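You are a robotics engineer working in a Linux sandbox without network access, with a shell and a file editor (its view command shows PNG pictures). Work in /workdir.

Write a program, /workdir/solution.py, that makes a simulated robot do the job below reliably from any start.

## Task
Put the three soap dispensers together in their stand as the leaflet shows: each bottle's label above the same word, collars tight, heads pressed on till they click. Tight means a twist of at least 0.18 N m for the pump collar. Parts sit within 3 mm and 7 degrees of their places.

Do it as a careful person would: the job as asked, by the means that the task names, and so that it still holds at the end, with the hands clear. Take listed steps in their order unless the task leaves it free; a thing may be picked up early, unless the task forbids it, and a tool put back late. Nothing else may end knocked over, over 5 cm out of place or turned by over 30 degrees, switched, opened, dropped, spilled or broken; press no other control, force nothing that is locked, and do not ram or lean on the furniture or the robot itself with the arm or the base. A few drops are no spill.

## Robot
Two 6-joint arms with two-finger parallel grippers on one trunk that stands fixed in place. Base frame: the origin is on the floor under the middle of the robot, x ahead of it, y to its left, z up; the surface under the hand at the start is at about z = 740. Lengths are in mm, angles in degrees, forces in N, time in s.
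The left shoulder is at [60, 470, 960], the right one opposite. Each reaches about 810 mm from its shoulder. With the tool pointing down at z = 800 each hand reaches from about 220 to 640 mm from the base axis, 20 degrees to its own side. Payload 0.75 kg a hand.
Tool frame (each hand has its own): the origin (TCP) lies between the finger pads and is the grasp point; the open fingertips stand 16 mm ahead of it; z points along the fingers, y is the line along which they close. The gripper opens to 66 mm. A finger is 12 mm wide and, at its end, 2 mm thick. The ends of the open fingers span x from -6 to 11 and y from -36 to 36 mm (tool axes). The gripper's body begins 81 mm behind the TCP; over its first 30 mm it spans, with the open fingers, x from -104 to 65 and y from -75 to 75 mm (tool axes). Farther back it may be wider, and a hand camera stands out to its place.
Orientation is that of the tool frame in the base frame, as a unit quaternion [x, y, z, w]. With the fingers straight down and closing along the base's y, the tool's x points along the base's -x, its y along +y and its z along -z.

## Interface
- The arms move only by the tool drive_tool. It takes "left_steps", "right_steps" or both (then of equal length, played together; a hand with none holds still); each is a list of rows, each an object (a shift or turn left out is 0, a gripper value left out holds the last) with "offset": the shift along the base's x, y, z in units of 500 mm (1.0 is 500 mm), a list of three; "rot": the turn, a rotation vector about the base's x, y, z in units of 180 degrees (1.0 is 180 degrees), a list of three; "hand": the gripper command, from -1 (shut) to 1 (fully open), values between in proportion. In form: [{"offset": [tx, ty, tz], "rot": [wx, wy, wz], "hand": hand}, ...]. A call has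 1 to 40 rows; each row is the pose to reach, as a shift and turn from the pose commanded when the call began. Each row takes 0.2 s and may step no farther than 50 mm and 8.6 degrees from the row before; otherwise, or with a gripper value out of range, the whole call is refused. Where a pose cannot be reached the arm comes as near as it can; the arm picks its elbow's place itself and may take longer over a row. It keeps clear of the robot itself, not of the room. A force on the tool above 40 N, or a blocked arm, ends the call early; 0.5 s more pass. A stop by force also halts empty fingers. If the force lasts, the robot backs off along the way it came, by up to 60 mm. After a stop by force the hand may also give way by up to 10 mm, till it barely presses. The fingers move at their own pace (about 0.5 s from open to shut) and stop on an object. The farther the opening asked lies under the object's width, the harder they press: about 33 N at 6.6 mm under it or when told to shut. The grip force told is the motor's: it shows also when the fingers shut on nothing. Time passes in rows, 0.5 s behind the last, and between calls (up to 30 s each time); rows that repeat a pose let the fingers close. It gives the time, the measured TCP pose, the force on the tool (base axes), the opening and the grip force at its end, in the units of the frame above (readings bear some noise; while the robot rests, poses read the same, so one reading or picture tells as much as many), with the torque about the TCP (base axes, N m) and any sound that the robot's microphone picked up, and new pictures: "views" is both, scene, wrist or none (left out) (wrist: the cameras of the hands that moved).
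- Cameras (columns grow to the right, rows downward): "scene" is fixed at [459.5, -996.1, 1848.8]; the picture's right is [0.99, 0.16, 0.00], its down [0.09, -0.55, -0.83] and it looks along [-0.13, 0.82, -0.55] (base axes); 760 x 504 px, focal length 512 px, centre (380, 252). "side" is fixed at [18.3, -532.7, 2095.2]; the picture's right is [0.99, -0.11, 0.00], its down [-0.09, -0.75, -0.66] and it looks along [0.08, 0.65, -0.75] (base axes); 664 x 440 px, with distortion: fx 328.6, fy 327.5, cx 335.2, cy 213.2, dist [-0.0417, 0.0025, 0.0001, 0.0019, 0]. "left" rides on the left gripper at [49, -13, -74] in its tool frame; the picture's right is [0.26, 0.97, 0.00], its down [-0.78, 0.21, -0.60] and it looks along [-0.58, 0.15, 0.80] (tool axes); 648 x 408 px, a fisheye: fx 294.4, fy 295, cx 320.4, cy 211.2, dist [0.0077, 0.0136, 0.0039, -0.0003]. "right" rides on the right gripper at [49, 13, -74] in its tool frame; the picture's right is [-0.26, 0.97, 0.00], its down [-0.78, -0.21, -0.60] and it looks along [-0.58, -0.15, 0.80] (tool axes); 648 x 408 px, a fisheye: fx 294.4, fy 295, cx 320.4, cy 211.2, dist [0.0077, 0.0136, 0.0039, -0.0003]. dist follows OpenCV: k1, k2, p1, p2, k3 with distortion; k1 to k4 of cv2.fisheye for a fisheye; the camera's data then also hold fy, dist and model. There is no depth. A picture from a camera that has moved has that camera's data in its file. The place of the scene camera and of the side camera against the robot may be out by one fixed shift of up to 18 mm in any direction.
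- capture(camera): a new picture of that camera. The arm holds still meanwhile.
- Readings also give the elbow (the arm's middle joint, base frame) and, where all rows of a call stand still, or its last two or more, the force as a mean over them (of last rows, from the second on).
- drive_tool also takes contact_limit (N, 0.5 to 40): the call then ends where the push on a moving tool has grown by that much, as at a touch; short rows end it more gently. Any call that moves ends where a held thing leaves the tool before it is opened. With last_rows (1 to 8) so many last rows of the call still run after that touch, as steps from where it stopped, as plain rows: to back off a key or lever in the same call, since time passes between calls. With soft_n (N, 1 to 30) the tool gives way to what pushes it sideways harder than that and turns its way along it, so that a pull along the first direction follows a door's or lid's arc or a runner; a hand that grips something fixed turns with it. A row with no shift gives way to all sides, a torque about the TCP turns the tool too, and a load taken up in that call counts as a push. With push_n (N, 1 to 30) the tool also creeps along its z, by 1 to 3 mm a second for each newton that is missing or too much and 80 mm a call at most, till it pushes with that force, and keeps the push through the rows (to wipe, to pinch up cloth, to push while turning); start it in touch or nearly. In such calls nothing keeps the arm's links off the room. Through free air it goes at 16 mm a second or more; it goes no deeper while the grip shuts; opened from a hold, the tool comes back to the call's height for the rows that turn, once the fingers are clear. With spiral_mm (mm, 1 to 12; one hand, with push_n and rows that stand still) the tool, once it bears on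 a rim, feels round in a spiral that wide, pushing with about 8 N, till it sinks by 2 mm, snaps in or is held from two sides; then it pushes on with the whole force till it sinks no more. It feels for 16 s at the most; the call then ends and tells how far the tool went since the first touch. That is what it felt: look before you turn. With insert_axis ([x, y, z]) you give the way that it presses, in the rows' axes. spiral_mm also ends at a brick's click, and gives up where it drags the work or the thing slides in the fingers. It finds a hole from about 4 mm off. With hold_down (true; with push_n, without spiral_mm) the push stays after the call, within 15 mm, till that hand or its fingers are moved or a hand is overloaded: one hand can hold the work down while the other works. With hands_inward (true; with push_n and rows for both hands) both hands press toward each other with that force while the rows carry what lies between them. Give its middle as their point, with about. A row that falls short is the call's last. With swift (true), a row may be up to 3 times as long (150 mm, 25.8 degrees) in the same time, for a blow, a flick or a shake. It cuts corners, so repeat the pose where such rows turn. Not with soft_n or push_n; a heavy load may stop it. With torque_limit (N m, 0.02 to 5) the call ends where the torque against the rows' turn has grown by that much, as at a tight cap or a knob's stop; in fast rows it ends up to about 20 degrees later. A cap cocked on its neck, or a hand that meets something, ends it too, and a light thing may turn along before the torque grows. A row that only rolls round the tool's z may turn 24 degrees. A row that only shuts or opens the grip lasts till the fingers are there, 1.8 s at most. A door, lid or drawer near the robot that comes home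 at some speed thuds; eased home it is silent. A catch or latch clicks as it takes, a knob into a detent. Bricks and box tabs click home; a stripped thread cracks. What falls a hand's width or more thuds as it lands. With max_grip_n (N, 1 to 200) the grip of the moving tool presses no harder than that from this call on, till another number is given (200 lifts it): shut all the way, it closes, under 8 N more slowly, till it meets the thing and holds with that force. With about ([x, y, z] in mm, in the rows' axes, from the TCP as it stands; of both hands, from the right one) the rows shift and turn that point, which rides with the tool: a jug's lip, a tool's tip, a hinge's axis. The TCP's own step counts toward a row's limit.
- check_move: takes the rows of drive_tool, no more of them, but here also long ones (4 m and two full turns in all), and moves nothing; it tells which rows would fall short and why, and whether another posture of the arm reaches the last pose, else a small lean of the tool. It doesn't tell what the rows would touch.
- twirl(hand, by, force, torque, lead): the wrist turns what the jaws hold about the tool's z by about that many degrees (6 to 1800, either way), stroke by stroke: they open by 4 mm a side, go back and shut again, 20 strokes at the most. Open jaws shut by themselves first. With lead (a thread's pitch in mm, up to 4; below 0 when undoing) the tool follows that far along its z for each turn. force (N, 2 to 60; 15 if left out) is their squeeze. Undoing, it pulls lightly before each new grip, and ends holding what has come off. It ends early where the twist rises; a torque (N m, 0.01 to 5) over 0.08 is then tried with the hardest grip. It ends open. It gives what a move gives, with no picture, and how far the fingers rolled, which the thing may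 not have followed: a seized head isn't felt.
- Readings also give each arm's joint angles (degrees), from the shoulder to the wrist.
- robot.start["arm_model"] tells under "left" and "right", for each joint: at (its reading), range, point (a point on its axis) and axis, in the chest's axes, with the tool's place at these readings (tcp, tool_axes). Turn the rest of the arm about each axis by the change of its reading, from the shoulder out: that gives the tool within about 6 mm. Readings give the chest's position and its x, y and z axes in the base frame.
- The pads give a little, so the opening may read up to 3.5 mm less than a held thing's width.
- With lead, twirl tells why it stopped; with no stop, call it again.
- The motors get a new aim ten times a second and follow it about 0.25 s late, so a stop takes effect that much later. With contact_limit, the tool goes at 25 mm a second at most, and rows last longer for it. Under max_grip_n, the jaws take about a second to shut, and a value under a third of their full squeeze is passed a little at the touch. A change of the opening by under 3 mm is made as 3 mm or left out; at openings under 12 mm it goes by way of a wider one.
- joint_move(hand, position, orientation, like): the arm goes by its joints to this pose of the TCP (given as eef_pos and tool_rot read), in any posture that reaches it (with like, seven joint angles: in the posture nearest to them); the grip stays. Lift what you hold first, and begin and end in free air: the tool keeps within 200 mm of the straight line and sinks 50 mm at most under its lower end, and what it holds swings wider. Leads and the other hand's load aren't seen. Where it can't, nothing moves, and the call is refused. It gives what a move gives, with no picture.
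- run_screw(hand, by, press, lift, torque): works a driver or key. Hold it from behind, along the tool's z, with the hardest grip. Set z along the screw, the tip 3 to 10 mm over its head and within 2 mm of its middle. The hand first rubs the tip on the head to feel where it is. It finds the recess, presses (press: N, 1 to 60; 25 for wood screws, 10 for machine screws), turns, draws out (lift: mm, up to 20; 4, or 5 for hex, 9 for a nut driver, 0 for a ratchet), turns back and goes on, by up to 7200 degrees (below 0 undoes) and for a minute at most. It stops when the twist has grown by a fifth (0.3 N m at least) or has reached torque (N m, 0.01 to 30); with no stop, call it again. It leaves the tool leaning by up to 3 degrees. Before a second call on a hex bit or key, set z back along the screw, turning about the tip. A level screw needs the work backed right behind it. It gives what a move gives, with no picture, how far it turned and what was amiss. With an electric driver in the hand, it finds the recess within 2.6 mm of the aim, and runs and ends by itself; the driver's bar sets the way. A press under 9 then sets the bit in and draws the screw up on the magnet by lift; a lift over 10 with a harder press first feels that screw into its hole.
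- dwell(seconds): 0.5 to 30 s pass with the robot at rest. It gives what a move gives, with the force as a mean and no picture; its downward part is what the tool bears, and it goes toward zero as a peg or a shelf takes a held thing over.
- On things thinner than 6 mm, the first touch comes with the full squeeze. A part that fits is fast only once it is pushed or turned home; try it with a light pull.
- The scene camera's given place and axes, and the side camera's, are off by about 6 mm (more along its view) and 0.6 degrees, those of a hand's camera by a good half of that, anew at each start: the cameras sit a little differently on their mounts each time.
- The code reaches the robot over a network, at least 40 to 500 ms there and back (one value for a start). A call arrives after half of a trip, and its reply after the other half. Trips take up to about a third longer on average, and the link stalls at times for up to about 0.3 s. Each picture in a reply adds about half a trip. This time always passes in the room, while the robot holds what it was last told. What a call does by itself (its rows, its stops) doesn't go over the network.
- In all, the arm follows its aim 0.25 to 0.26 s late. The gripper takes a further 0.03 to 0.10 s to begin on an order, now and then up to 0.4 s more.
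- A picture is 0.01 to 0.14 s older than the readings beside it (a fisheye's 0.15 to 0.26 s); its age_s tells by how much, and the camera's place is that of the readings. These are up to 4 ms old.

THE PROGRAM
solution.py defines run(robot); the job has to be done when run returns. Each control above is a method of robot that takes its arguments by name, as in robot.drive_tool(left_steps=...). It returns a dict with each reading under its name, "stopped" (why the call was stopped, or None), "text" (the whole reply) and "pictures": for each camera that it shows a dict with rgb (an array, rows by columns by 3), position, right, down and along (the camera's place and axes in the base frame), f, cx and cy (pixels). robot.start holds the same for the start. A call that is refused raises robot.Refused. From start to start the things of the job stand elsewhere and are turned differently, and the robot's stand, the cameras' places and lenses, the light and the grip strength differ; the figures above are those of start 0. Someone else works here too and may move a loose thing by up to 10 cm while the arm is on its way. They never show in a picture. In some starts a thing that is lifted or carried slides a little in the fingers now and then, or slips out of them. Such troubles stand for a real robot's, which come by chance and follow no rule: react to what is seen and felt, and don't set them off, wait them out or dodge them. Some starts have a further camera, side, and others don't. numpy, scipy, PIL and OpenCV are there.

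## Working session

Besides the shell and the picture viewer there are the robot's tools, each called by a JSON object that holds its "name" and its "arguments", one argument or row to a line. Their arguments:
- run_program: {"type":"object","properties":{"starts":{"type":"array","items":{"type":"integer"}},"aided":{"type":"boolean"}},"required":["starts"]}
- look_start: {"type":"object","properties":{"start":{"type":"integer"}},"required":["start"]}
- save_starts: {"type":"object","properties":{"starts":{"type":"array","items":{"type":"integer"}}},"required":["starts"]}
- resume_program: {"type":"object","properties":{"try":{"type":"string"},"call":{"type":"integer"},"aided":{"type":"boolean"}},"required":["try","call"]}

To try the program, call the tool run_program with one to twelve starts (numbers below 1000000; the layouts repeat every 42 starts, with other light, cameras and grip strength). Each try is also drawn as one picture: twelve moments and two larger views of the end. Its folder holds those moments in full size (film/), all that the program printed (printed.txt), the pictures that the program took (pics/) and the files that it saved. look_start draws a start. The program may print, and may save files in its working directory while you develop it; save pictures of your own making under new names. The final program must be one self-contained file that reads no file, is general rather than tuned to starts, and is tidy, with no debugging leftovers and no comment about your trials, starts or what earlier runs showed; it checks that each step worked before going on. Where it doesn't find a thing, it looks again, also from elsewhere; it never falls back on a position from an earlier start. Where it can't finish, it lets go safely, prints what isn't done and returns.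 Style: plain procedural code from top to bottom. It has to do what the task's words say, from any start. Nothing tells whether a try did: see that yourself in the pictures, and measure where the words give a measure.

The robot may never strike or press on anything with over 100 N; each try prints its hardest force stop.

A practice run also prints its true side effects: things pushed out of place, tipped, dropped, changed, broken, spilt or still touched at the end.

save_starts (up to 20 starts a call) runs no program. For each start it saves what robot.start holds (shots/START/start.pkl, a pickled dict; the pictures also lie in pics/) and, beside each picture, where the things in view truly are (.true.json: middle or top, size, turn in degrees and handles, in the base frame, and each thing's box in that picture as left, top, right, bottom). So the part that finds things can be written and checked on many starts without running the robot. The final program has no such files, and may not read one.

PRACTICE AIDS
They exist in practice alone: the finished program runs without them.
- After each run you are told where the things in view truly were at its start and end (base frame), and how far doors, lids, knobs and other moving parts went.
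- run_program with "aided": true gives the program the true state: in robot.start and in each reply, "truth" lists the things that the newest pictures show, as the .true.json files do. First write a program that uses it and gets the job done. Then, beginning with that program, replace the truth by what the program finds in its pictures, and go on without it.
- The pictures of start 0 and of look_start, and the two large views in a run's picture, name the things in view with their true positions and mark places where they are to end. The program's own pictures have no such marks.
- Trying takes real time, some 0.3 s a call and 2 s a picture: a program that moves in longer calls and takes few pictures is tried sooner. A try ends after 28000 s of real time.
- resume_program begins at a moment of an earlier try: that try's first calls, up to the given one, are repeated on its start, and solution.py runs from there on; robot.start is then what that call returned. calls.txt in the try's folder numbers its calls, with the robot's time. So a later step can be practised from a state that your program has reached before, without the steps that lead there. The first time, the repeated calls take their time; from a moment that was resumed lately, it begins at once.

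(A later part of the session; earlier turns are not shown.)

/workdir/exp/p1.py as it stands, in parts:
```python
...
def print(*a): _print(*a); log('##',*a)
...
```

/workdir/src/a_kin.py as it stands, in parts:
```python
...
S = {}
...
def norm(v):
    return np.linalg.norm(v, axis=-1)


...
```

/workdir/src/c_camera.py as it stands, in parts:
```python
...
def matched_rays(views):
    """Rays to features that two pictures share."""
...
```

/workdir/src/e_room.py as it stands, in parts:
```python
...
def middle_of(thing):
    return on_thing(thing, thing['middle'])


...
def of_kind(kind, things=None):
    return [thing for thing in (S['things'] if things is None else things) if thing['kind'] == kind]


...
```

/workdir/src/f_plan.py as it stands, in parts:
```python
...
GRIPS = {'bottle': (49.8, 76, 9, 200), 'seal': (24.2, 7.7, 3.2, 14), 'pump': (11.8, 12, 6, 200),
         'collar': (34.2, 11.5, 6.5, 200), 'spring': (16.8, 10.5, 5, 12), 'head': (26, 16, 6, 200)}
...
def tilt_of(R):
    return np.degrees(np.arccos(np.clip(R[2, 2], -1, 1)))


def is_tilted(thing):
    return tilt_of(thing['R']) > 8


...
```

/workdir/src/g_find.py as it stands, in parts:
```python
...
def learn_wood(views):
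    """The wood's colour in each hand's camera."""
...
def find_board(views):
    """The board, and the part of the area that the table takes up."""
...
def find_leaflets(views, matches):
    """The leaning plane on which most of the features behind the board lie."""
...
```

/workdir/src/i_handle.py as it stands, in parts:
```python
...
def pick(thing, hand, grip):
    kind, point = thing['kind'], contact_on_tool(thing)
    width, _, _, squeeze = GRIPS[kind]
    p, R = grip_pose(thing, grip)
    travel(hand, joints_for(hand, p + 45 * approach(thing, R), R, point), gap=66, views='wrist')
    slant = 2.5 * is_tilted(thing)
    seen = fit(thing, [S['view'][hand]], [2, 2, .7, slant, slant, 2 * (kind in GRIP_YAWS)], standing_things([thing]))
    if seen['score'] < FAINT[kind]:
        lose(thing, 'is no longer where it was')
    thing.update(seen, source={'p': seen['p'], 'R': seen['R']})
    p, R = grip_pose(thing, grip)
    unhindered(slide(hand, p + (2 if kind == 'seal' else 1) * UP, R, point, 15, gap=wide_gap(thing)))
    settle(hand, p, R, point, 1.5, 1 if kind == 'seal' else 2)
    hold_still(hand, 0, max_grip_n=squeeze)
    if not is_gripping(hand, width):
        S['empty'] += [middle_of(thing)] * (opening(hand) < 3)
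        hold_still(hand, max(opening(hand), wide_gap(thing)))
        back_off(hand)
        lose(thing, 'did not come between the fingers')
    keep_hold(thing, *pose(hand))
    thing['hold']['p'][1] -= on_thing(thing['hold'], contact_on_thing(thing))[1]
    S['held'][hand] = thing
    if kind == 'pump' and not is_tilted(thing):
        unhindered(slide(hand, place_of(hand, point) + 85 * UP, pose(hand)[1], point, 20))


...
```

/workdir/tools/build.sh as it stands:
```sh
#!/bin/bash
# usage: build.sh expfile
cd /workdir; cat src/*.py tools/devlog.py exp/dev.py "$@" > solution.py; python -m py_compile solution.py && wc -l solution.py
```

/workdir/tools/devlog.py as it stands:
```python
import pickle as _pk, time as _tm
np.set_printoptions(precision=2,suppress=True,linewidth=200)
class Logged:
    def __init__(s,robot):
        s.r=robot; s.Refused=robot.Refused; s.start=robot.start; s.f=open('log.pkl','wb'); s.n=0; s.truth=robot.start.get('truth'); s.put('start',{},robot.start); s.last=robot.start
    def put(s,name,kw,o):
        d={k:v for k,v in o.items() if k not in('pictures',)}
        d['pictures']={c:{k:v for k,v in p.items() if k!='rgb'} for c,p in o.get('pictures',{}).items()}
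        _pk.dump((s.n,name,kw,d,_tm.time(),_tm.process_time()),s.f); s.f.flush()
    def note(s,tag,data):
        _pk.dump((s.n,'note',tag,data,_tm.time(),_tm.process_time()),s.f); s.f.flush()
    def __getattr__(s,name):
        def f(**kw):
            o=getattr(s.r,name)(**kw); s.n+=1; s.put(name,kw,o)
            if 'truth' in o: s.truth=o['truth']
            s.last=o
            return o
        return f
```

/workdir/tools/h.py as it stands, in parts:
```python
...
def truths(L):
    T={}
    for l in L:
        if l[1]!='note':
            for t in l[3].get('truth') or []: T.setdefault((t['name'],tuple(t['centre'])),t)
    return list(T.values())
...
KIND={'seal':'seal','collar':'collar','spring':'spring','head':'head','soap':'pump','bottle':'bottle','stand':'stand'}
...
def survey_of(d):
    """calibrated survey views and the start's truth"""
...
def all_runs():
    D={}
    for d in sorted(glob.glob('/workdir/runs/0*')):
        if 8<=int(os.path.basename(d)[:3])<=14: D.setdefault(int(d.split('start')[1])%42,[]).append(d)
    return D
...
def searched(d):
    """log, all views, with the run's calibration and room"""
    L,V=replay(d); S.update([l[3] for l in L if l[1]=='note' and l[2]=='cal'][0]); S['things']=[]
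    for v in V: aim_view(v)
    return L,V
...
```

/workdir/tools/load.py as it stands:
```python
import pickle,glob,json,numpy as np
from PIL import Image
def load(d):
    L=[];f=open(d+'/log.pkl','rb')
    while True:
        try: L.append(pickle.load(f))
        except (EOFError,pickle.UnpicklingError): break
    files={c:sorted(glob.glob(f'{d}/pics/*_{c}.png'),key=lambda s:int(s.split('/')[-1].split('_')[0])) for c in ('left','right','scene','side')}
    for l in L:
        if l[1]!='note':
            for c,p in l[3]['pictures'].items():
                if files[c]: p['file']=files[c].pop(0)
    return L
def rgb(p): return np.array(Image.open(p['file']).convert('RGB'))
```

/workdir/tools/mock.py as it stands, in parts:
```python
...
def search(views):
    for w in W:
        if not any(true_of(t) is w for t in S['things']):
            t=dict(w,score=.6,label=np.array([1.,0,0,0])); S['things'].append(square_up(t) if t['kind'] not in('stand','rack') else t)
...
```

```bash
cd /workdir
cat > tools/mkscenes.py <<'EOF'
exec(open('/workdir/tools/h.py').read())
D=all_runs()
for d in sorted(glob.glob('/workdir/runs/015_*')): D.setdefault(int(d.split('start')[1])%42,[]).append(d)
for k in sorted(D)[int(sys.argv[1])::2]:
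    d=D[k][-1]; t0=time.process_time()
    if '015_' in d: L,VV=searched(d); n=[l[0] for l in L if l[1]=='note' and l[2]=='cal'][0]; V=[v for v in VV if v['n']<=n]; more=[v for v in VV if v['n']>n]; T=truths([l for l in L if l[0]<=n])
    else:
        V,T=survey_of(d); more=[]; S['wood']={}; learn_wood(V); find_board(V); find_leaflets(V,matched_rays(V))
    S.update(things=[],stacks=[[],[],[]],empty=[])
    def look_round(p,*a,**k): return [v for v in more if norm(v['eye']-p)<230]
    search(V); keep={n:S[n] for n in('board','leaflets','table')}
    pickle.dump(dict(keep,things=[{n:v for n,v in t.items() if n!='views'} for t in S['things']]),open('/tmp/scene%d.pkl'%k,'wb'))
    out=[]
    for t in S['things']:
        if t['kind'] in('rack','pump','stand'): continue
        c=[u for u in T if [v for n,v in KIND.items() if n in u['name']][:1]==[t['kind']] and 'board' not in u['name'] and norm((np.array(u['centre'])-middle_of(t))[:2])<28]
        if not c or is_tilted(t) or (c[0]['tilt'] or 0)>5: out.append('%s%s t%.0f s%.2f true %s'%(t['kind'],middle_of(t)[:2].round(),tilt_of(t['R']),t['score'],c[0]['tilt'] if c else '?'))
    print(k,len(S['things']),[n for n in GRIPS if len(of_kind(n))<3],out,'%.0fs'%(time.process_time()-t0),flush=True)
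EOF
(python tools/mkscenes.py 0 > /tmp/mk0.txt 2>&1 &); timeout 570 python tools/mkscenes.py 1 > /tmp/mk1.txt 2>&1; cat /tmp/mk0.txt /tmp/mk1.txt | cut -c1-330
```

```text
0 20 [] ['bottle[592. 721.] t90 s0.57 true 90', 'head[354.  98.] t0 s0.67 true ?', 'collar[314. 163.] t0 s0.56 true ?'] 36s
2 20 [] ['head[368.  36.] t0 s0.69 true ?', 'head[ 492. -373.] t180 s0.69 true ?', 'collar[609. 205.] t0 s0.63 true ?'] 25s
4 20 [] ['head[ 355. -193.] t0 s0.69 true ?', 'collar[319. 176.] t0 s0.64 true ?', 'seal[646. 381.] t73 s0.55 true 72'] 25s
6 20 [] ['collar[299. 126.] t0 s0.70 true ?', 'head[ 439. -483.] t0 s0.60 true ?'] 24s
8 20 [] ['head[303.  85.] t0 s0.65 true ?', 'seal[620. 548.] t66 s0.59 true 65'] 24s
11 20 [] ['head[ 521. -419.] t180 s0.66 true ?', 'head[ 327. -210.] t0 s0.67 true ?', 'collar[ 402. -128.] t0 s0.64 true ?'] 29s
13 20 [] ['bottle[466. 603.] t90 s0.56 true 90', 'collar[282.  20.] t0 s0.71 true ?', 'head[390. -25.] t0 s0.70 true ?', 'head[ 431. -147.] t0 s0.65 true ?'] 37s
17 20 [] ['bottle[613. 189.] t44 s0.53 true 45', 'head[ 256. -321.] t0 s0.66 true ?', 'collar[303. 315.] t0 s0.62 true ?', 'collar[502. 410.] t34 s0.56 true 34', 'head[ 621. -288.] t119 s0.49 true ?'] 51s
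21 20 [] ['bottle[550. 563.] t90 s0.67 true 90', 'head[444. -58.] t0 s0.65 true ?'] 42s
24 20 [] ['head[465. 111.] t0 s0.67 true ?', 'collar[343. 606.] t0 s0.66 true ?', 'spring[651. 263.] t0 s0.48 true 180', 'head[ 650. -129.] t51 s0.48 true ?'] 36s
29 20 [] ['bottle[519. 695.] t89 s0.54 true 90', 'head[ 488. -320.] t180 s0.67 true ?', 'collar[413. 217.] t0 s0.69 true ?', 'seal[541. 625.] t63 s0.63 true 62'] 42s
31 20 [] [] 38s
33 20 [] ['head[ 465. -112.] t0 s0.67 true ?', 'head[452. 164.] t0 s0.68 true ?', 'collar[363. 330.] t0 s0.65 true ?', 'head[677. 169.] t51 s0.45 true 0'] 48s
36 20 [] ['bottle[659. 170.] t43 s0.65 true 42', 'head[ 430. -339.] t0 s0.68 true ?', 'head[393. -69.] t0 s0.64 true ?', 'collar[ 307. -209.] t0 s0.58 true ?'] 37s
39 20 [] ['head[ 438. -194.] t0 s0.66 true ?'] 38s
1 20 [] ['bottle[604. 683.] t91 s0.54 true 90', 'head[ 336. -162.] t0 s0.69 true ?', 'head[308.  58.] t0 s0.66 true ?', 'collar[611. 188.] t0 s0.64 true ?', 'spring[633. -46.] t38 s0.38 true 0'] 34s
3 20 [] ['head[ 310. -386.] t0 s0.70 true ?', 'collar[454. 432.] t30 s0.64 true 29', 'head[632. -88.] t9 s0.59 true 0'] 37s
5 20 [] ['bottle[469. 455.] t90 s0.57 true 90', 'head[ 428. -275.] t0 s0.69 true ?', 'collar[ 382. -190.] t0 s0.69 true ?'] 26s
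7 20 [] ['collar[378. 230.] t0 s0.62 true ?', 'head[319.  55.] t0 s0.71 true ?', 'head[ 424. -242.] t0 s0.72 true ?', 'spring[619. 190.] t29 s0.36 true 0'] 29s
10 20 [] ['head[409. -89.] t0 s0.68 true ?', 'collar[461.  -8.] t0 s0.64 true ?'] 27s
12 20 [] ['head[339. -40.] t0 s0.70 true ?', 'head[ 419. -183.] t0 s0.65 true ?', 'collar[605. 339.] t0 s0.68 true ?'] 25s
15 20 [] [] 26s
18 20 [] ['head[ 461. -312.] t180 s0.69 true 180', 'head[645. 160.] t74 s0.54 true 80'] 30s
22 20 [] [] 39s
28 20 [] ['bottle[476. 552.] t15 s0.64 true 15', 'head[ 460. -122.] t0 s0.67 true ?', 'head[ 643. -100.] t30 s0.53 true ?', 'collar[625.  44.] t0 s0.66 true ?'] 63s
30 20 [] ['head[ 508. -257.] t0 s0.68 true ?', 'collar[449. 234.] t0 s0.66 true ?', 'seal[698. 491.] t69 s0.55 true 67'] 37s
32 20 [] ['head[ 403. -204.] t0 s0.67 true ?', 'head[ 303. -103.] t0 s0.70 true ?', 'collar[302. 295.] t0 s0.68 true ?', 'spring[ 438. -300.] t0 s0.56 true 180', 'spring[655. 292.] t90 s0.46 true 90'] 32s
35 20 [] ['bottle[518. 665.] t91 s0.57 true 90', 'head[ 414. -144.] t0 s0.68 true ?', 'collar[395. 133.] t0 s0.63 true ?'] 44s
37 20 [] ['head[ 353. -407.] t0 s0.70 true ?', 'collar[ 326. -343.] t0 s0.63 true ?', 'head[ 649. -312.] t46 s0.46 true 80'] 43s
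40 20 [] ['head[ 570. -332.] t0 s0.68 true ?', 'head[ 457. -142.] t0 s0.69 true ?', 'collar[366. 238.] t0 s0.61 true ?', 'spring[643. 271.] t90 s0.50 true 90'] 44s
```

```bash
cd /workdir; timeout 500 python tools/mock.py 6 2>&1 | tail -20; grep -E "FIT|RELAY|PULL|##|COLL|TIGHT" /tmp/mock/6/dev.txt | cut -c1-200
```

```text
    ~~~^^^^^
  File "p1", line 29, in run
    class M:
    
  File "/workdir/src/k_run.py", line 46, in run
    next_move()
    ~~~~~~~~~^^
  File "/workdir/src/k_run.py", line 30, in next_move
    bring_stand()
    ~~~~~~~~~~~^^
  File "/workdir/src/j_stand.py", line 116, in bring_stand
    plan = plan_relay(thing, ghosts=way) if thing.get('cleared', 0) < 3 else {'cost': np.inf}
           ~~~~~~~~~~^^^^^^^^^^^^^^^^^^^
  File "/workdir/src/f_plan.py", line 172, in plan_relay
    plan = plan_transfer(thing, standing, others, others, 45) if rests else {'cost': np.inf}
           ~~~~~~~~~~~~~^^^^^^^^^^^^^^^^^^^^^^^^^^^^^^^^^^^^^
  File "/workdir/src/f_plan.py", line 103, in plan_transfer
    for tilt, yaws, hand in itertools.product(TILTS + STEEP_TILTS * is_tilted(thing), groups, HANDS):
                                                      ~~~~~~~~~~~~^~~~~~~~~~~~~~~~~~
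TypeError: can't multiply sequence by non-int of type 'numpy.bool'
```

```bash
cd /workdir; sed -i "s/    return tilt_of(thing\['R'\]) > 8/    return bool(tilt_of(thing['R']) > 8)/" src/f_plan.py; sed -i "s/S\['empty'\] += \[middle_of(thing)\] \* (opening(hand) < 3)/S['empty'] += [middle_of(thing)] if opening(hand) < 3 else []/" src/i_handle.py; timeout 500 python tools/mock.py 6 2>&1 | tail -8; grep -E "FIT|RELAY|PULL|##|COLL|TIGHT" /tmp/mock/6/dev.txt | cut -c1-200
```

```text
               ~~~~~~^^^^^^^^
  File "p1", line 13, in <lambda>
    w=true_of(t)
    
  File "/workdir/exp/dev.py", line 3, in log
    with open('dev.txt','a') as f: print('%d %.0fs'%(S['robot'].n,S['reply']['clock']),*a,file=f)
                                   ~~~~~^^^^^^^^^^^^^^^^^^^^^^^^^^^^^^^^^^^^^^^^^^^^^^^^^^^^^^^^^
TypeError: print() got an unexpected keyword argument 'file'
```

```bash
cd /workdir; sed -i "s/as f: print('%d %.0fs'%(S\['robot'\].n,S\['reply'\]\['clock'\]),\*a,file=f)/as f: f.write(' '.join(map(str,['%d %.0fs'%(S['robot'].n,S['reply']['clock']),*a]))+'\\\\n')/" exp/dev.py; sed -n 2,3p exp/dev.py; timeout 500 python tools/mock.py 6 2>&1 | tail -8; grep -E "FIT|RELAY|PULL|##|COLL|TIGHT" /tmp/mock/6/dev.txt | cut -c1-200
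```

```text
def log(*a):
    with open('dev.txt','a') as f: f.write(' '.join(map(str,['%d %.0fs'%(S['robot'].n,S['reply']['clock']),*a]))+'\n')
6 20 [6, 6, 6] relays 6 pulls 1 troubles 0 calls 316 t 710 cpu 31 []
0 0s RELAY bottleo [291.   42.2 752.5] yaw 162 tilt 0 None s0.60 left cost 1 grip 180/0 to [417. 193. 752.] lean 0 cpu 1
8 18s RELAY collar [299.4 125.9 753.3] yaw 23 tilt 0 None s0.60 left cost 0 grip -75/0 to [485. 361. 752.] lean 0 cpu 2
15 35s RELAY collar [ 323.7 -107.1  753.9] yaw 27 tilt 0 None s0.60 right cost 0 grip 30/0 to [ 363. -309.  752.] lean 0 cpu 3
23 56s RELAY spring [346.  -57.5 754.4] yaw -18 tilt 0 None s0.60 right cost 3 grip 75/0 to [ 376. -379.  752.] lean 0 cpu 4
30 74s RELAY spring [373.2 120.9 753.4] yaw -14 tilt 0 None s0.60 left cost 2 grip 30/0 to [308. 166. 752.] lean 0 cpu 5
38 95s RELAY spring [ 268.5 -150.7  752.4] yaw 9 tilt 0 None s0.60 right cost 6 grip 45/0 to [ 322. -253.  752.] lean 0 cpu 6
46 116s PULL stand [470.5 -32.1 752.5] yaw 179 tilt 0 None s0.60 to stand [300.  -48.  752.5] yaw 178 tilt 0
60 143s FIT bottleo [416.8 193.5 751.6] yaw 150 tilt 0 None s0.65 pocket 2 left cost 58 grip 90/35 cpu 7
70 173s FIT bottleg [371.5 385.3 752.7] yaw 16 tilt 0 None s0.60 pocket 1 left cost 18 grip -0/0 cpu 8
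79 199s FIT bottleb [553.5 266.2 752.4] yaw -108 tilt 0 None s0.60 pocket 0 left cost 1 grip 90/0 cpu 8
88 223s FIT seal [561.1  71.7 752.4] yaw 22 tilt 0 None s0.60 pocket 2 left cost 56 grip -60/24 cpu 11
98 243s FIT seal [466.7 267.5 751.4] yaw -25 tilt 0 None s0.60 pocket 1 left cost 18 grip 0/12 cpu 12
108 264s FIT seal [305.6 312.1 752.9] yaw 8 tilt 0 None s0.60 pocket 0 left cost 0 grip -45/0 cpu 13
118 284s FIT pump [ 500.4 -377.7  838. ] yaw 0 tilt 0 None s0.60 pocket 0 right cost 40 grip 15/12 cpu 17
130 312s FIT pump [ 502.1 -322.4  838.1] yaw 0 tilt 0 None s0.60 pocket 1 right cost 18 grip 15/0 cpu 19
141 338s FIT pump [ 503.5 -267.4  838.8] yaw 0 tilt 0 None s0.60 pocket 2 right cost 16 grip 30/0 cpu 20
152 362s FIT collar [547.6 -80.5 753.2] yaw 5 tilt 0 None s0.60 pocket 1 right cost 38 grip 15/24 cpu 22
162 382s TIGHTEN collar [300.  -48.  868.5] yaw 43 tilt 0 None s0.65
186 431s FIT collar [ 362.6 -308.8  751.6] yaw 0 tilt 0 None s0.65 pocket 2 right cost 0 grip 30/0 cpu 24
196 451s TIGHTEN collar [ 297.5 -138.   868.5] yaw 28 tilt 0 None s0.65
220 500s FIT collar [484.5 360.9 751.6] yaw 60 tilt 0 None s0.65 pocket 0 left cost 0 grip -75/0 cpu 25
231 525s TIGHTEN collar [302.5  42.  868.5] yaw 13 tilt 0 None s0.65
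255 573s FIT spring [ 321.9 -253.   751.6] yaw 0 tilt 0 None s0.65 pocket 2 right cost 0 grip 45/0 cpu 27
266 597s FIT spring [308.4 165.6 751.6] yaw -75 tilt 0 None s0.65 pocket 0 left cost 0 grip 30/0 cpu 28
277 620s FIT spring [ 376.1 -378.6  751.6] yaw -45 tilt 0 None s0.65 pocket 1 right cost 0 grip 60/0 cpu 29
288 645s FIT head [ 568.5 -136.6  753.3] yaw -149 tilt 0 None s0.60 pocket 0 right cost 37 grip -160/12 cpu 30
297 663s FIT head [ 438.8 -483.2  740.7] yaw -88 tilt 0 None s0.60 pocket 2 right cost 4 grip 180/0 cpu 31
306 685s FIT head [ 253.8 -291.5  752.5] yaw -104 tilt 0 None s0.60 pocket 1 right cost 2 grip -160/0 cpu 31
316 710s ## Dispenser 1: done
316 710s ## Dispenser 2: done
316 710s ## Dispenser 3: done
```

```bash
cd /workdir; (python tools/mock.py 0 1 2 3 4 5 7 8 10 11 12 13 15 17 18 21 22 24 28 29 30 31 32 33 35 36 37 39 40 > /tmp/mockA.txt 2>&1 &) ; tools/build.sh exp/p1.py
```

```text
2082 solution.py
```

{"name": "run_program", "arguments": {
  "starts": [1014,1020,1023,1030,1047,1013],
  "aided": true
}}

```text
start 1014: the program ran to its end; ended at 857 s after 313 calls; force stops 0; side effects: none; picture: runs/016_start1014/film.png
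truly, at the start (base frame, mm): dispenser stand middle [477.0, -34.0, 769.0], turned -92.0 degrees; blue dispenser bottle middle [561.0, 265.0, 805.0], turned -22.0 degrees; neck seal middle [475.0, 267.0, 756.0], turned 76.0 degrees; soap pump middle [509.0, -270.0, 816.0], turned -92.0 degrees; pump spring middle [275.0, -151.0, 760.0], turned 96.0 degrees; green dispenser bottle middle [380.0, 384.0, 805.0], turned 105.0 degrees; neck seal middle [315.0, 311.0, 756.0], turned 92.0 degrees; soap pump middle [507.0, -325.0, 816.0], turned -92.0 degrees; pump spring middle [381.0, 121.0, 760.0], turned -134.0 degrees; orange dispenser bottle middle [299.0, 42.0, 805.0], turned -108.0 degrees; neck seal middle [569.0, 70.0, 756.0], turned 162.0 degrees; soap pump middle [505.0, -380.0, 816.0], turned -92.0 degrees; pump spring middle [353.0, -58.0, 760.0], turned 61.0 degrees; pump collar middle [330.0, -108.0, 761.0], turned 52.0 degrees; pump head middle [257.0, -303.0, 762.0], turned -15.0 degrees; pump collar middle [553.0, -82.0, 761.0], turned -142.0 degrees
truly, at the end (base frame, mm): dispenser stand middle [310.0, -51.0, 769.0], turned -96.0 degrees; blue dispenser bottle middle [561.0, 265.0, 805.0], turned -22.0 degrees; neck seal middle [475.0, 267.0, 756.0], turned 76.0 degrees; soap pump middle [509.0, -270.0, 816.0], turned -92.0 degrees; pump spring middle [394.0, -242.0, 760.0], turned 63.0 degrees; green dispenser bottle middle [380.0, 384.0, 805.0], turned 105.0 degrees; neck seal middle [315.0, 311.0, 756.0], turned 92.0 degrees; soap pump middle [507.0, -325.0, 816.0], turned -92.0 degrees; pump spring middle [381.0, 121.0, 760.0], turned -134.0 degrees; orange dispenser bottle middle [451.0, 179.0, 805.0], turned -30.0 degrees; neck seal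 middle [569.0, 70.0, 756.0], turned 162.0 degrees; soap pump middle [505.0, -380.0, 816.0], turned -92.0 degrees; pump spring middle [380.0, -380.0, 760.0], turned 33.0 degrees; pump collar middle [365.0, -311.0, 761.0], turned 30.0 degrees; pump head middle [257.0, -303.0, 762.0], turned -15.0 degrees; pump collar middle [553.0, -82.0, 761.0], turned -142.0 degrees
Trying again, as the bottle did not come between the fingers.
Trying again, as the bottle did not come between the fingers.
Trying again, as the bottle did not come between the fingers.
Trying again, as the bottle did not come between the fingers.
Trying again, as the bottle did not come between the fingers.
Trying again, as the bottle did not come between the fingers.
Trying again, as the bottle did not come between the fingers.
Trying again, as the bottle did not come between the fingers.
Trying again, as the bottle did not come between the fingers.
Trying again, as the bottle did not come between the fingers.
Trying again, as the bottle did not come between the fingers.
Trying again, as the bottle did not come between the fingers.
Trying again, as a move was refused: the rows must be a list of 1 to 40 entries.
Trying again, as a move was refused: the rows must be a list of 1 to 40 entries.
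Trying again, as a move was refused: the rows must be a list of 1 to 40 entries.
Trying again, as a move was refused: row 1 steps farther than a row can; nothing moved.
Trying again, as a move was refused: the rows must be a list of 1 to 40 entries.
Trying again, as a move was refused: the rows must be a list of 1 to 40 entries.
Trying again, as a move was refused: row 1 steps farther than a row can; nothing moved.
Trying again, as a move was refused: the rows must be a list of 1 to 40 entries.
Trying again, as a move was refused: row 1 steps farther than a row can; nothing moved.
Trying again, as a move was refused: the rows must be a list of 1 to 40 entries.
Trying again, as a move was refused: row 1 steps farther than a row can; nothing moved.
Trying again, as a move was refused: the rows must be a list of 1 to 40 entries.
Trying again, as a move was refused: the rows must be a list of 1 to 40 entries.
Dispenser 1: not done: bottle, seal, pump, collar, spring, head
Dispenser 2: not done: bottle, seal, pump, collar, spring, head
Dispenser 3: not done: bottle, seal, pump, collar, spring, head

start 1020: the program ran to its end; ended at 2057 s after 744 calls; force stops 0; side effects: none; picture: runs/016_start1020/film.png
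truly, at the start (base frame, mm): dispenser stand middle [519.0, 221.0, 769.0], turned -92.0 degrees; blue dispenser bottle middle [361.0, 483.0, 805.0], turned -82.0 degrees; neck seal middle [301.0, 368.0, 756.0], turned -27.0 degrees; soap pump middle [549.0, -15.0, 816.0], turned -92.0 degrees; pump spring middle [413.0, 182.0, 760.0], turned 176.0 degrees; green dispenser bottle middle [415.0, 621.0, 805.0], turned -132.0 degrees; neck seal middle [417.0, 256.0, 756.0], turned 153.0 degrees; soap pump middle [547.0, -70.0, 816.0], turned -92.0 degrees; pump spring middle [313.0, 215.0, 760.0], turned 160.0 degrees; orange dispenser bottle middle [522.0, 466.0, 805.0], turned -177.0 degrees; neck seal middle [589.0, 242.0, 756.0], turned -121.0 degrees; soap pump middle [545.0, -125.0, 816.0], turned -92.0 degrees; pump spring middle [339.0, 30.0, 760.0], turned 85.0 degrees; pump collar middle [628.0, 494.0, 761.0], turned 133.0 degrees; pump head middle [394.0, 38.0, 762.0], turned 81.0 degrees; pump collar middle [543.0, 540.0, 761.0], turned -125.0 degrees
truly, at the end (base frame, mm): dispenser stand middle [325.0, -46.0, 769.0], turned -91.0 degrees; blue dispenser bottle middle [327.0, 45.0, 817.0], turned -92.0 degrees; neck seal middle [322.0, -136.0, 869.0], turned 134.0 degrees; soap pump middle [323.0, -135.0, 854.0], turned 141.0 degrees; pump spring middle [366.0, 325.0, 760.0], turned -159.0 degrees; green dispenser bottle middle [325.0, -46.0, 817.0], turned -93.0 degrees; neck seal middle [327.0, 45.0, 869.0], turned 120.0 degrees; soap pump middle [327.0, 45.0, 854.0], turned -51.0 degrees; pump spring middle [313.0, 215.0, 760.0], turned 160.0 degrees; orange dispenser bottle middle [323.0, -136.0, 817.0], turned -93.0 degrees; soap pump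 middle [324.0, -46.0, 854.0], turned -86.0 degrees; pump spring middle [322.0, 306.0, 760.0], turned 114.0 degrees; pump collar middle [325.0, -46.0, 871.0], turned 53.0 degrees; pump head middle [532.0, 619.0, 762.0], turned 120.0 degrees; pump collar middle [327.0, 45.0, 871.0], turned 153.0 degrees; pump head middle [432.0, -178.0, 762.0], turned 105.0 degrees
Trying again, as the collar has not come tight.
Trying again, as the collar has not come tight.
Trying again, as the collar has not come tight.
Trying again, as the collar has not come tight.
Trying again, as the collar has not come tight.
Trying again, as the collar has not come tight.
Trying again, as the collar has not come tight.
Trying again, as the collar has not come tight.
Trying again, as the collar has not come tight.
Trying again, as the collar has not come tight.
Trying again, as the collar has not come tight.
Trying again, as the collar has not come tight.
Trying again, as the spring is no longer where it was.
Trying again, as the spring did not come between the fingers.
Trying again, as the spring is no longer where it was.
Trying again, as the spring is no longer where it was.
Trying again, as the spring is no longer where it was.
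Trying again, as the spring did not come between the fingers.
Trying again, as the spring does not go onto its seat.
Trying again, as the spring does not go onto its seat.
Trying again, as a move ended early: stopped in row 3 (left hand): the held thing left the tool; the commanded pose is now the measured one.
Trying again, as the spring has left the hand.
Trying again, as the spring did not come between the fingers.
Trying again, as the spring did not come between the fingers.
Trying again, as the spring did not come between the fingers.
Dispenser 1: not done: spring, head
Dispenser 2: not done: spring, head
Dispenser 3: not done: spring, head

start 1023: the program ran to its end; ended at 1348 s after 535 calls; force stops 0; side effects: none; picture: runs/016_start1023/film.png
truly, at the start (base frame, mm): dispenser stand middle [612.0, 137.0, 769.0], turned -89.0 degrees; blue dispenser bottle middle [466.0, 616.0, 805.0], turned -121.0 degrees; neck seal middle [494.0, 429.0, 756.0], turned 48.0 degrees; soap pump middle [566.0, -58.0, 816.0], turned -90.0 degrees; pump spring middle [451.0, 92.0, 760.0], turned 180.0 degrees; green dispenser bottle middle [490.0, 318.0, 805.0], turned 6.0 degrees; soap pump middle [566.0, -113.0, 816.0], turned -90.0 degrees; pump spring middle [297.0, 224.0, 760.0], turned 18.0 degrees; orange dispenser bottle middle [351.0, 432.0, 805.0], turned -148.0 degrees; neck seal middle [393.0, 548.0, 756.0], turned -52.0 degrees; soap pump middle [566.0, -168.0, 816.0], turned -90.0 degrees; pump spring middle [348.0, 147.0, 760.0], turned -131.0 degrees; pump collar middle [513.0, 105.0, 761.0], turned 152.0 degrees; pump head middle [319.0, -20.0, 762.0], turned -1.0 degrees; pump collar middle [426.0, -19.0, 761.0], turned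 51.0 degrees; pump head middle [351.0, -104.0, 762.0], turned -81.0 degrees
truly, at the end (base frame, mm): dispenser stand middle [352.0, -42.0, 769.0], turned -89.0 degrees; blue dispenser bottle middle [350.0, 49.0, 817.0], turned -89.0 degrees; neck seal middle [350.0, 48.0, 869.0], turned -4.0 degrees; soap pump middle [353.0, -132.0, 854.0], turned -93.0 degrees; green dispenser bottle middle [352.0, -42.0, 817.0], turned -90.0 degrees; soap pump middle [350.0, 48.0, 854.0], turned -59.0 degrees; orange dispenser bottle middle [354.0, -132.0, 817.0], turned -90.0 degrees; soap pump middle [352.0, -42.0, 854.0], turned -146.0 degrees; pump collar middle [354.0, -132.0, 871.0], turned -92.0 degrees; pump head middle [513.0, 513.0, 762.0], turned 91.0 degrees; pump collar middle [352.0, -42.0, 877.0], turned 47.0 degrees; pump head middle [437.0, -134.0, 762.0], turned -60.0 degrees; pump collar middle [570.0, 383.0, 761.0], turned 122.0 degrees; pump head middle [444.0, -221.0, 762.0], turned 120.0 degrees; dispenser board middle [465.0, 176.0, 746.0], turned -90.0 degrees
Trying again, as the collar has not come tight.
Trying again, as the collar has not come tight.
Trying again, as the collar has not come tight.
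Trying again, as the collar has not come tight.
Trying again, as the collar has not come tight.
Trying again, as the collar has not come tight.
Trying again, as the collar has not come tight.
Trying again, as the collar has not come tight.
Trying again, as the collar has not come tight.
Trying again, as the collar has not come tight.
Trying again, as the collar has not come tight.
Trying again, as the collar has not come tight.
Trying again, as the collar has not come tight.
Trying again, as the collar has not come tight.
Trying again, as the collar has not come tight.
Trying again, as the collar has not come tight.
Trying again, as the collar has not come tight.
Trying again, as the collar has not come tight.
Trying again, as the collar has not come tight.
Trying again, as the collar has not come tight.
Trying again, as the collar has not come tight.
Trying again, as the collar has not come tight.
Trying again, as the collar has not come tight.
Trying again, as the collar has not come tight.
Trying again, as the collar has not come tight.
Dispenser 1: not done: collar, spring, head
Dispenser 2: not done: spring, head, tightening
Dispenser 3: not done: spring, head

start 1030: the program ran to its end; ended at 1779 s after 424 calls; force stops 0; side effects: sd pump0 on the floor; picture: runs/016_start1030/film.png
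truly, at the start (base frame, mm): dispenser stand middle [565.0, 214.0, 769.0], turned -89.0 degrees; blue dispenser bottle middle [672.0, 395.0, 805.0], turned 169.0 degrees; neck seal middle [527.0, 433.0, 756.0], turned -126.0 degrees; soap pump middle [610.0, -20.0, 816.0], turned -89.0 degrees; pump spring middle [335.0, 311.0, 760.0], turned -158.0 degrees; green dispenser bottle middle [461.0, 601.0, 805.0], turned -61.0 degrees; neck seal middle [395.0, 490.0, 756.0], turned -1.0 degrees; soap pump middle [611.0, -75.0, 816.0], turned -89.0 degrees; pump spring middle [456.0, 69.0, 760.0], turned -78.0 degrees; orange dispenser bottle middle [446.0, 272.0, 805.0], turned 97.0 degrees; neck seal middle [542.0, 591.0, 756.0], turned -163.0 degrees; soap pump middle [613.0, -130.0, 816.0], turned -89.0 degrees; pump spring middle [464.0, -63.0, 760.0], turned -170.0 degrees; pump collar middle [569.0, 651.0, 761.0], turned 110.0 degrees; pump head middle [509.0, -34.0, 762.0], turned 5.0 degrees; pump collar middle [380.0, 75.0, 761.0], turned 52.0 degrees
truly, at the end (base frame, mm): dispenser stand middle [381.0, -53.0, 769.0], turned -88.0 degrees; blue dispenser bottle middle [377.0, 37.0, 817.0], turned -88.0 degrees; soap pump middle [328.0, -38.0, 9.0], turned -78.0 degrees; green dispenser bottle middle [380.0, -53.0, 817.0], turned -88.0 degrees; neck seal middle [383.0, -142.0, 869.0], turned 138.0 degrees; soap pump middle [383.0, -142.0, 854.0], turned 63.0 degrees; orange dispenser bottle middle [383.0, -143.0, 817.0], turned -88.0 degrees; neck seal middle [380.0, -53.0, 869.0], turned 122.0 degrees; soap pump middle [377.0, 37.0, 854.0], turned -57.0 degrees; pump spring middle [492.0, -199.0, 760.0], turned -45.0 degrees; pump collar middle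 [569.0, 651.0, 761.0], turned 110.0 degrees; pump head middle [509.0, -34.0, 762.0], turned 5.0 degrees; pump collar middle [577.0, 484.0, 761.0], turned 108.0 degrees; pump head middle [498.0, 512.0, 762.0], turned -91.0 degrees; pump collar middle [347.0, 444.0, 761.0], turned -169.0 degrees; pump head middle [622.0, -218.0, 762.0], turned 110.0 degrees
Trying again, as the pump does not show between the fingers as it should.
Trying again, as the pump does not show between the fingers as it should.
Trying again, as the pump does not show between the fingers as it should.
Trying again, as the pump does not show between the fingers as it should.
Trying again, as the pump has left the hand.
Trying again, as a move was refused: row 5 steps farther than a row can; nothing moved.
Dispenser 1: not done: collar, spring, head
Dispenser 2: not done: pump, collar, spring, head
Dispenser 3: not done: collar, spring, head

start 1047: the program ran to its end; ended at 1250 s after 534 calls; force stops 0; side effects: none; picture: runs/016_start1047/film.png
truly, at the start (base frame, mm): dispenser stand middle [523.0, 208.0, 769.0], turned -89.0 degrees; blue dispenser bottle middle [613.0, 511.0, 805.0], turned -14.0 degrees; neck seal middle [613.0, 314.0, 756.0], turned 51.0 degrees; soap pump middle [566.0, -26.0, 816.0], turned -89.0 degrees; pump spring middle [442.0, 144.0, 760.0], turned 46.0 degrees; green dispenser bottle middle [595.0, 599.0, 805.0], turned 30.0 degrees; neck seal middle [352.0, 192.0, 756.0], turned -75.0 degrees; soap pump middle [567.0, -81.0, 816.0], turned -89.0 degrees; pump spring middle [349.0, -111.0, 760.0], turned 17.0 degrees; orange dispenser bottle middle [307.0, 333.0, 805.0], turned -4.0 degrees; neck seal middle [549.0, 481.0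, 756.0], turned -104.0 degrees; soap pump middle [568.0, -136.0, 816.0], turned -89.0 degrees; pump spring middle [338.0, 48.0, 760.0], turned -24.0 degrees; pump collar middle [361.0, 523.0, 761.0], turned -32.0 degrees; pump head middle [411.0, 243.0, 762.0], turned -94.0 degrees; pump collar middle [386.0, 385.0, 761.0], turned 28.0 degrees
truly, at the end (base frame, mm): dispenser stand middle [337.0, -51.0, 769.0], turned -89.0 degrees; blue dispenser bottle middle [334.0, 40.0, 817.0], turned -89.0 degrees; soap pump middle [339.0, -141.0, 854.0], turned 18.0 degrees; green dispenser bottle middle [336.0, -51.0, 817.0], turned -89.0 degrees; neck seal middle [334.0, 39.0, 869.0], turned -94.0 degrees; soap pump middle [333.0, 39.0, 854.0], turned -58.0 degrees; pump spring middle [418.0, -266.0, 748.0], turned -6.0 degrees; orange dispenser bottle middle [339.0, -141.0, 817.0], turned -90.0 degrees; soap pump middle [336.0, -51.0, 854.0], turned -56.0 degrees; pump collar middle [361.0, 523.0, 761.0], turned -32.0 degrees; pump head middle [460.0, 510.0, 762.0], turned -60.0 degrees; pump collar middle [336.0, -51.0, 873.0], turned -49.0 degrees; pump head middle [575.0, -235.0, 762.0], turned -30.0 degrees; pump collar middle [339.0, -141.0, 871.0], turned -134.0 degrees; pump head middle [452.0, -172.0, 762.0], turned 149.0 degrees; dispenser board middle [462.0, 207.0, 746.0], turned -89.0 degrees
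Trying again, as the collar has not come tight.
Trying again, as the collar has not come tight.
Trying again, as the collar has not come tight.
Trying again, as the collar has not come tight.
Trying again, as the collar has not come tight.
Trying again, as the collar has not come tight.
Trying again, as the collar has not come tight.
Trying again, as the collar has not come tight.
Trying again, as the collar has not come tight.
Trying again, as the collar has not come tight.
Trying again, as the collar has not come tight.
Trying again, as the collar has not come tight.
Trying again, as the collar has not come tight.
Trying again, as the collar has not come tight.
Trying again, as the collar has not come tight.
Trying again, as the collar has not come tight.
Trying again, as the collar has not come tight.
Trying again, as the collar has not come tight.
Trying again, as the collar has not come tight.
Trying again, as the collar has not come tight.
Trying again, as the collar has not come tight.
Trying again, as the collar has not come tight.
Trying again, as the collar has not come tight.
Trying again, as the collar has not come tight.
Trying again, as the collar has not come tight.
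Dispenser 1: not done: collar, spring, head
Dispenser 2: not done: spring, head, tightening
Dispenser 3: not done: spring, head

start 1013: the program ran to its end; ended at 550 s after 189 calls; force stops 0; side effects: none; picture: runs/016_start1013/film.png
truly, at the start (base frame, mm): dispenser stand middle [463.0, -73.0, 769.0], turned -91.0 degrees; blue dispenser bottle middle [563.0, 33.0, 805.0], turned -125.0 degrees; neck seal middle [339.0, 302.0, 756.0], turned 146.0 degrees; soap pump middle [499.0, -308.0, 816.0], turned -91.0 degrees; pump spring middle [447.0, 99.0, 760.0], turned -95.0 degrees; green dispenser bottle middle [464.0, 458.0, 765.0], turned 1.0 degrees; neck seal middle [577.0, 341.0, 756.0], turned -157.0 degrees; soap pump middle [499.0, -363.0, 816.0], turned -91.0 degrees; pump spring middle [566.0, -41.0, 760.0], turned -110.0 degrees; orange dispenser bottle middle [363.0, 97.0, 805.0], turned -80.0 degrees; neck seal middle [407.0, 179.0, 756.0], turned 16.0 degrees; soap pump middle [498.0, -418.0, 816.0], turned -91.0 degrees; pump spring middle [396.0, 38.0, 760.0], turned -65.0 degrees; pump collar middle [330.0, -17.0, 761.0], turned -169.0 degrees; pump head middle [270.0, -397.0, 762.0], turned -8.0 degrees; pump collar middle [552.0, -103.0, 761.0], turned -66.0 degrees
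truly, at the end (base frame, mm): dispenser stand middle [459.0, -103.0, 769.0], turned -91.0 degrees; blue dispenser bottle middle [563.0, 33.0, 805.0], turned -125.0 degrees; neck seal middle [339.0, 302.0, 756.0], turned 146.0 degrees; soap pump middle [499.0, -308.0, 816.0], turned -91.0 degrees; pump spring middle [447.0, 99.0, 760.0], turned -95.0 degrees; green dispenser bottle middle [464.0, 458.0, 765.0], turned 1.0 degrees; neck seal middle [577.0, 341.0, 756.0], turned -157.0 degrees; soap pump middle [499.0, -363.0, 816.0], turned -91.0 degrees; pump spring middle [566.0, -41.0, 760.0], turned -110.0 degrees; orange dispenser bottle middle [427.0, 265.0, 805.0], turned -30.0 degrees; neck seal middle [407.0, 179.0, 756.0], turned 16.0 degrees; soap pump middle [498.0, -418.0, 816.0], turned -91.0 degrees; pump spring middle [250.0, 167.0, 760.0], turned -124.0 degrees; pump collar middle [320.0, -264.0, 761.0], turned 164.0 degrees; pump head middle [270.0, -397.0, 762.0], turned -8.0 degrees; pump collar middle [552.0, -103.0, 761.0], turned -66.0 degrees
move was refused: row 5 steps farther than a row can; nothing moved.
Trying again, as a move was refused: row 12 steps farther than a row can; nothing moved.
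Trying again, as a move was refused: row 4 steps farther than a row can; nothing moved.
Trying again, as a move was refused: row 4 steps farther than a row can; nothing moved.
Trying again, as a move was refused: row 4 steps farther than a row can; nothing moved.
Trying again, as a move was refused: row 4 steps farther than a row can; nothing moved.
Trying again, as a move was refused: row 4 steps farther than a row can; nothing moved.
Trying again, as a move was refused: row 4 steps farther than a row can; nothing moved.
Trying again, as a move was refused: row 4 steps farther than a row can; nothing moved.
Trying again, as a move was refused: row 4 steps farther than a row can; nothing moved.
Trying again, as a move was refused: row 4 steps farther than a row can; nothing moved.
Trying again, as a move was refused: row 4 steps farther than a row can; nothing moved.
Trying again, as a move was refused: row 4 steps farther than a row can; nothing moved.
Trying again, as a move was refused: row 4 steps farther than a row can; nothing moved.
Trying again, as a move was refused: row 4 steps farther than a row can; nothing moved.
Trying again, as a move was refused: row 4 steps farther than a row can; nothing moved.
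Trying again, as a move was refused: row 4 steps farther than a row can; nothing moved.
Trying again, as a move was refused: row 4 steps farther than a row can; nothing moved.
Trying again, as a move was refused: row 4 steps farther than a row can; nothing moved.
Trying again, as a move was refused: row 4 steps farther than a row can; nothing moved.
Trying again, as a move was refused: row 4 steps farther than a row can; nothing moved.
Trying again, as a move was refused: row 4 steps farther than a row can; nothing moved.
While clearing the hands, a move was refused: row 4 steps farther than a row can; nothing moved.
While clearing the hands, a move was refused: row 12 steps farther than a row can; nothing moved.
While clearing the hands, a move was refused: row 4 steps farther than a row can; nothing moved.
While clearing the hands, a move was refused: row 12 steps farther than a row can; nothing moved.
Dispenser 1: not done: bottle, seal, pump, collar, spring, head
Dispenser 2: not done: bottle, seal, pump, collar, spring, head
Dispenser 3: not done: bottle, seal, pump, collar, spring, head
```

```bash
cd /workdir; cat /tmp/mockA.txt | cut -c1-260; grep -vE " pose |looked" runs/016_start1014/dev.txt | cut -c1-210 | sed -n 1,200p | awk '/PULL/{f=1} f' | head -42
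```

```text
0 20 [6, 6, 6] relays 8 pulls 1 troubles 0 calls 335 t 820 cpu 40 []
1 20 [5, 5, 4] relays 5 pulls 1 troubles 25 calls 396 t 1151 cpu 97 []
2 20 [6, 5, 6] relays 4 pulls 1 troubles 25 calls 368 t 1082 cpu 476 []
3 20 [6, 6, 6] relays 6 pulls 1 troubles 0 calls 322 t 776 cpu 45 []
4 20 [6, 6, 6] relays 8 pulls 1 troubles 0 calls 338 t 821 cpu 37 []
5 20 [6, 6, 6] relays 6 pulls 1 troubles 0 calls 320 t 728 cpu 26 []
7 20 [6, 6, 6] relays 5 pulls 1 troubles 0 calls 314 t 743 cpu 32 []
8 20 [6, 6, 6] relays 7 pulls 1 troubles 0 calls 328 t 793 cpu 47 []
10 20 [6, 6, 6] relays 8 pulls 2 troubles 0 calls 350 t 854 cpu 48 []
11 20 [6, 6, 5] relays 5 pulls 1 troubles 25 calls 369 t 1001 cpu 430 []
12 20 [6, 6, 6] relays 6 pulls 1 troubles 0 calls 321 t 779 cpu 32 []
13 20 [6, 6, 6] relays 10 pulls 1 troubles 0 calls 346 t 813 cpu 40 []
15 20 [6, 6, 6] relays 10 pulls 1 troubles 0 calls 349 t 849 cpu 28 []
17 20 [6, 6, 5] relays 6 pulls 1 troubles 25 calls 382 t 1034 cpu 324 []
18 20 [6, 6, 6] relays 12 pulls 1 troubles 0 calls 377 t 957 cpu 90 []
21 20 [6, 6, 6] relays 7 pulls 1 troubles 0 calls 326 t 773 cpu 34 []
22 20 [6, 6, 6] relays 5 pulls 1 troubles 0 calls 315 t 790 cpu 27 []
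24 20 [6, 6, 6] relays 5 pulls 1 troubles 0 calls 313 t 758 cpu 47 []
28 20 [5, 6, 6] relays 6 pulls 1 troubles 25 calls 407 t 1164 cpu 400 []
29 20 [5, 6, 6] relays 9 pulls 1 troubles 25 calls 412 t 1150 cpu 595 []
30 20 [6, 6, 6] relays 7 pulls 1 troubles 0 calls 331 t 793 cpu 32 []
31 20 [6, 6, 6] relays 10 pulls 2 troubles 0 calls 361 t 847 cpu 24 []
32 20 [6, 6, 6] relays 8 pulls 2 troubles 0 calls 350 t 830 cpu 42 []
33 20 [6, 6, 6] relays 8 pulls 1 troubles 0 calls 338 t 835 cpu 48 []
35 20 [5, 5, 4] relays 6 pulls 1 troubles 25 calls 402 t 1222 cpu 71 []
36 20 [5, 5, 4] relays 5 pulls 1 troubles 25 calls 364 t 1023 cpu 69 []
37 20 [5, 6, 6] relays 7 pulls 1 troubles 25 calls 394 t 1028 cpu 326 []
39 20 [6, 6, 6] relays 6 pulls 1 troubles 0 calls 324 t 780 cpu 26 []
40 20 [6, 6, 6] relays 5 pulls 1 troubles 0 calls 316 t 750 cpu 30 []
56 206s PULL stand [470.9 -32.1 751.5] yaw 178 tilt 0 ('T', [477, -34], -92.0, 0, [752.0, 786.0]) s0.63 to stand [300.  -48.  751.5] yaw 178 tilt 0
56 206s     right cost -468 grip -0/0 [ 0 45 25] 9
57 214s     pull stand d [-0.4  0.6 -0.4] [ 0.   0.  -0.2] s0.60/298 ('T', [477, -34], -92.0, 0, [752.0, 786.0])
59 218s     grip 38.2 True
60 219s     haul [ 4.6 -0.7 -2. ] [ 0.2 -0.4 -1.1] [-8. -2.  0.] 38.2
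61 220s     haul [ 3.9 -4.3 -2.1] [-0.3  0.7 -2.1] [-10.  -1.   1.] 38.2
62 222s     haul [ 3.5 -6.5 -2.1] [-0.1  0.4 -2.1] [-11.   3.   2.] 38.2
63 223s     haul [ 1.2 -4.4 -2.1] [-0.3  0.6 -1.6] [-13.   6.   2.] 38.2
64 224s     haul [-0.5 -1.8 -2.3] [ 0.   0.4 -1.2] [-13.   7.   3.] 38.2
65 225s     haul [-0.9 -1.2 -2. ] [-0.1  0.6 -1.8] [-13.   6.   4.] 38.2
66 226s     haul [ 0.8 -2.3 -2.1] [ 0.1  0.7 -3.4] [-13.   6.   5.] 38.2
67 228s     haul [ 0.9 -1.3 -1.8] [ 0.1  0.6 -3. ] [-13.   6.   6.] 38.2
70 234s     pull stand d [ 1.3 -0.2  0.2] [ 0.   0.  -0.7] s0.63/454 ('T', [310, -51], -96.0, 0, [752.0, 786.0])
70 234s     label blue [ 2.29  0.   -0.76 -1.88]
70 234s     label green [ 0.   -0.6  -1.29 -3.29]
70 234s     label orange [ 0.   -0.8  -0.41 -0.95]
70 234s FIT bottleo [443.4 180.7 752.2] yaw -119 tilt 0 ('T', [451, 179], -30.0, 0, [752.0, 859.0]) s0.62 pocket 2 left cost 73 grip 90/24 cpu 43
72 246s     pick bottle d [-1.4  1.1 -0.8] [ 0.   0.  -0.3] s0.64/115 ('T', [451, 179], -30.0, 0, [752.0, 859.0])
79 257s     grip 0.0 False
81 260s ## Trying again, as the bottle did not come between the fingers.
81 260s LOOK AGAIN [array([442.06, 181.78, 804.99])]
83 268s   ! ['left hand out of reach, approached as far as the arm can: row 24 (row 24: the arm is stretched; short by 4.0 mm and 3.0 degrees)']
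86 280s searched 20 cpu 48
86 280s     label blue [ 2.29  0.   -0.76 -1.88]
86 280s     label green [ 0.   -0.6  -1.29 -3.29]
86 280s     label orange [ 1.24 -0.41  0.   -1.17]
86 280s FIT bottleo [443.8 180.4 751. ] yaw -122 tilt 0 ('T', [451, 179], -30.0, 0, [752.0, 859.0]) s0.54 pocket 2 left cost 74 grip 90/24 cpu 48
87 284s     pick bottle d [-0.4  0.6 -0.1] [0.  0.  1.2] s0.64/117 ('T', [451, 179], -30.0, 0, [752.0, 859.0])
94 295s     grip 0.0 False
96 299s ## Trying again, as the bottle did not come between the fingers.
96 299s LOOK AGAIN [array([443.46, 180.96, 804.33])]
101 323s searched 20 cpu 53
101 323s     label blue [ 2.29  0.   -0.76 -1.88]
101 323s     label green [ 0.   -0.6  -1.29 -3.29]
101 323s     label orange [ 0.65 -0.43 -0.64 -0.89]
101 323s FIT bottleo [443.2 181.2 751.5] yaw -123 tilt 0 ('T', [451, 179], -30.0, 0, [752.0, 859.0]) s0.55 pocket 2 left cost 74 grip 90/24 cpu 53
102 327s     pick bottle d [-0.6  0.  -0.3] [0.  0.  2.5] s0.63/114 ('T', [451, 179], -30.0, 0, [752.0, 859.0])
109 338s     grip 0.0 False
111 342s ## Trying again, as the bottle did not come between the fingers.
111 342s LOOK AGAIN [array([442.6 , 181.25, 804.69])]
114 356s searched 20 cpu 55
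114 356s     label blue [ 2.29  0.   -0.76 -1.88]
```

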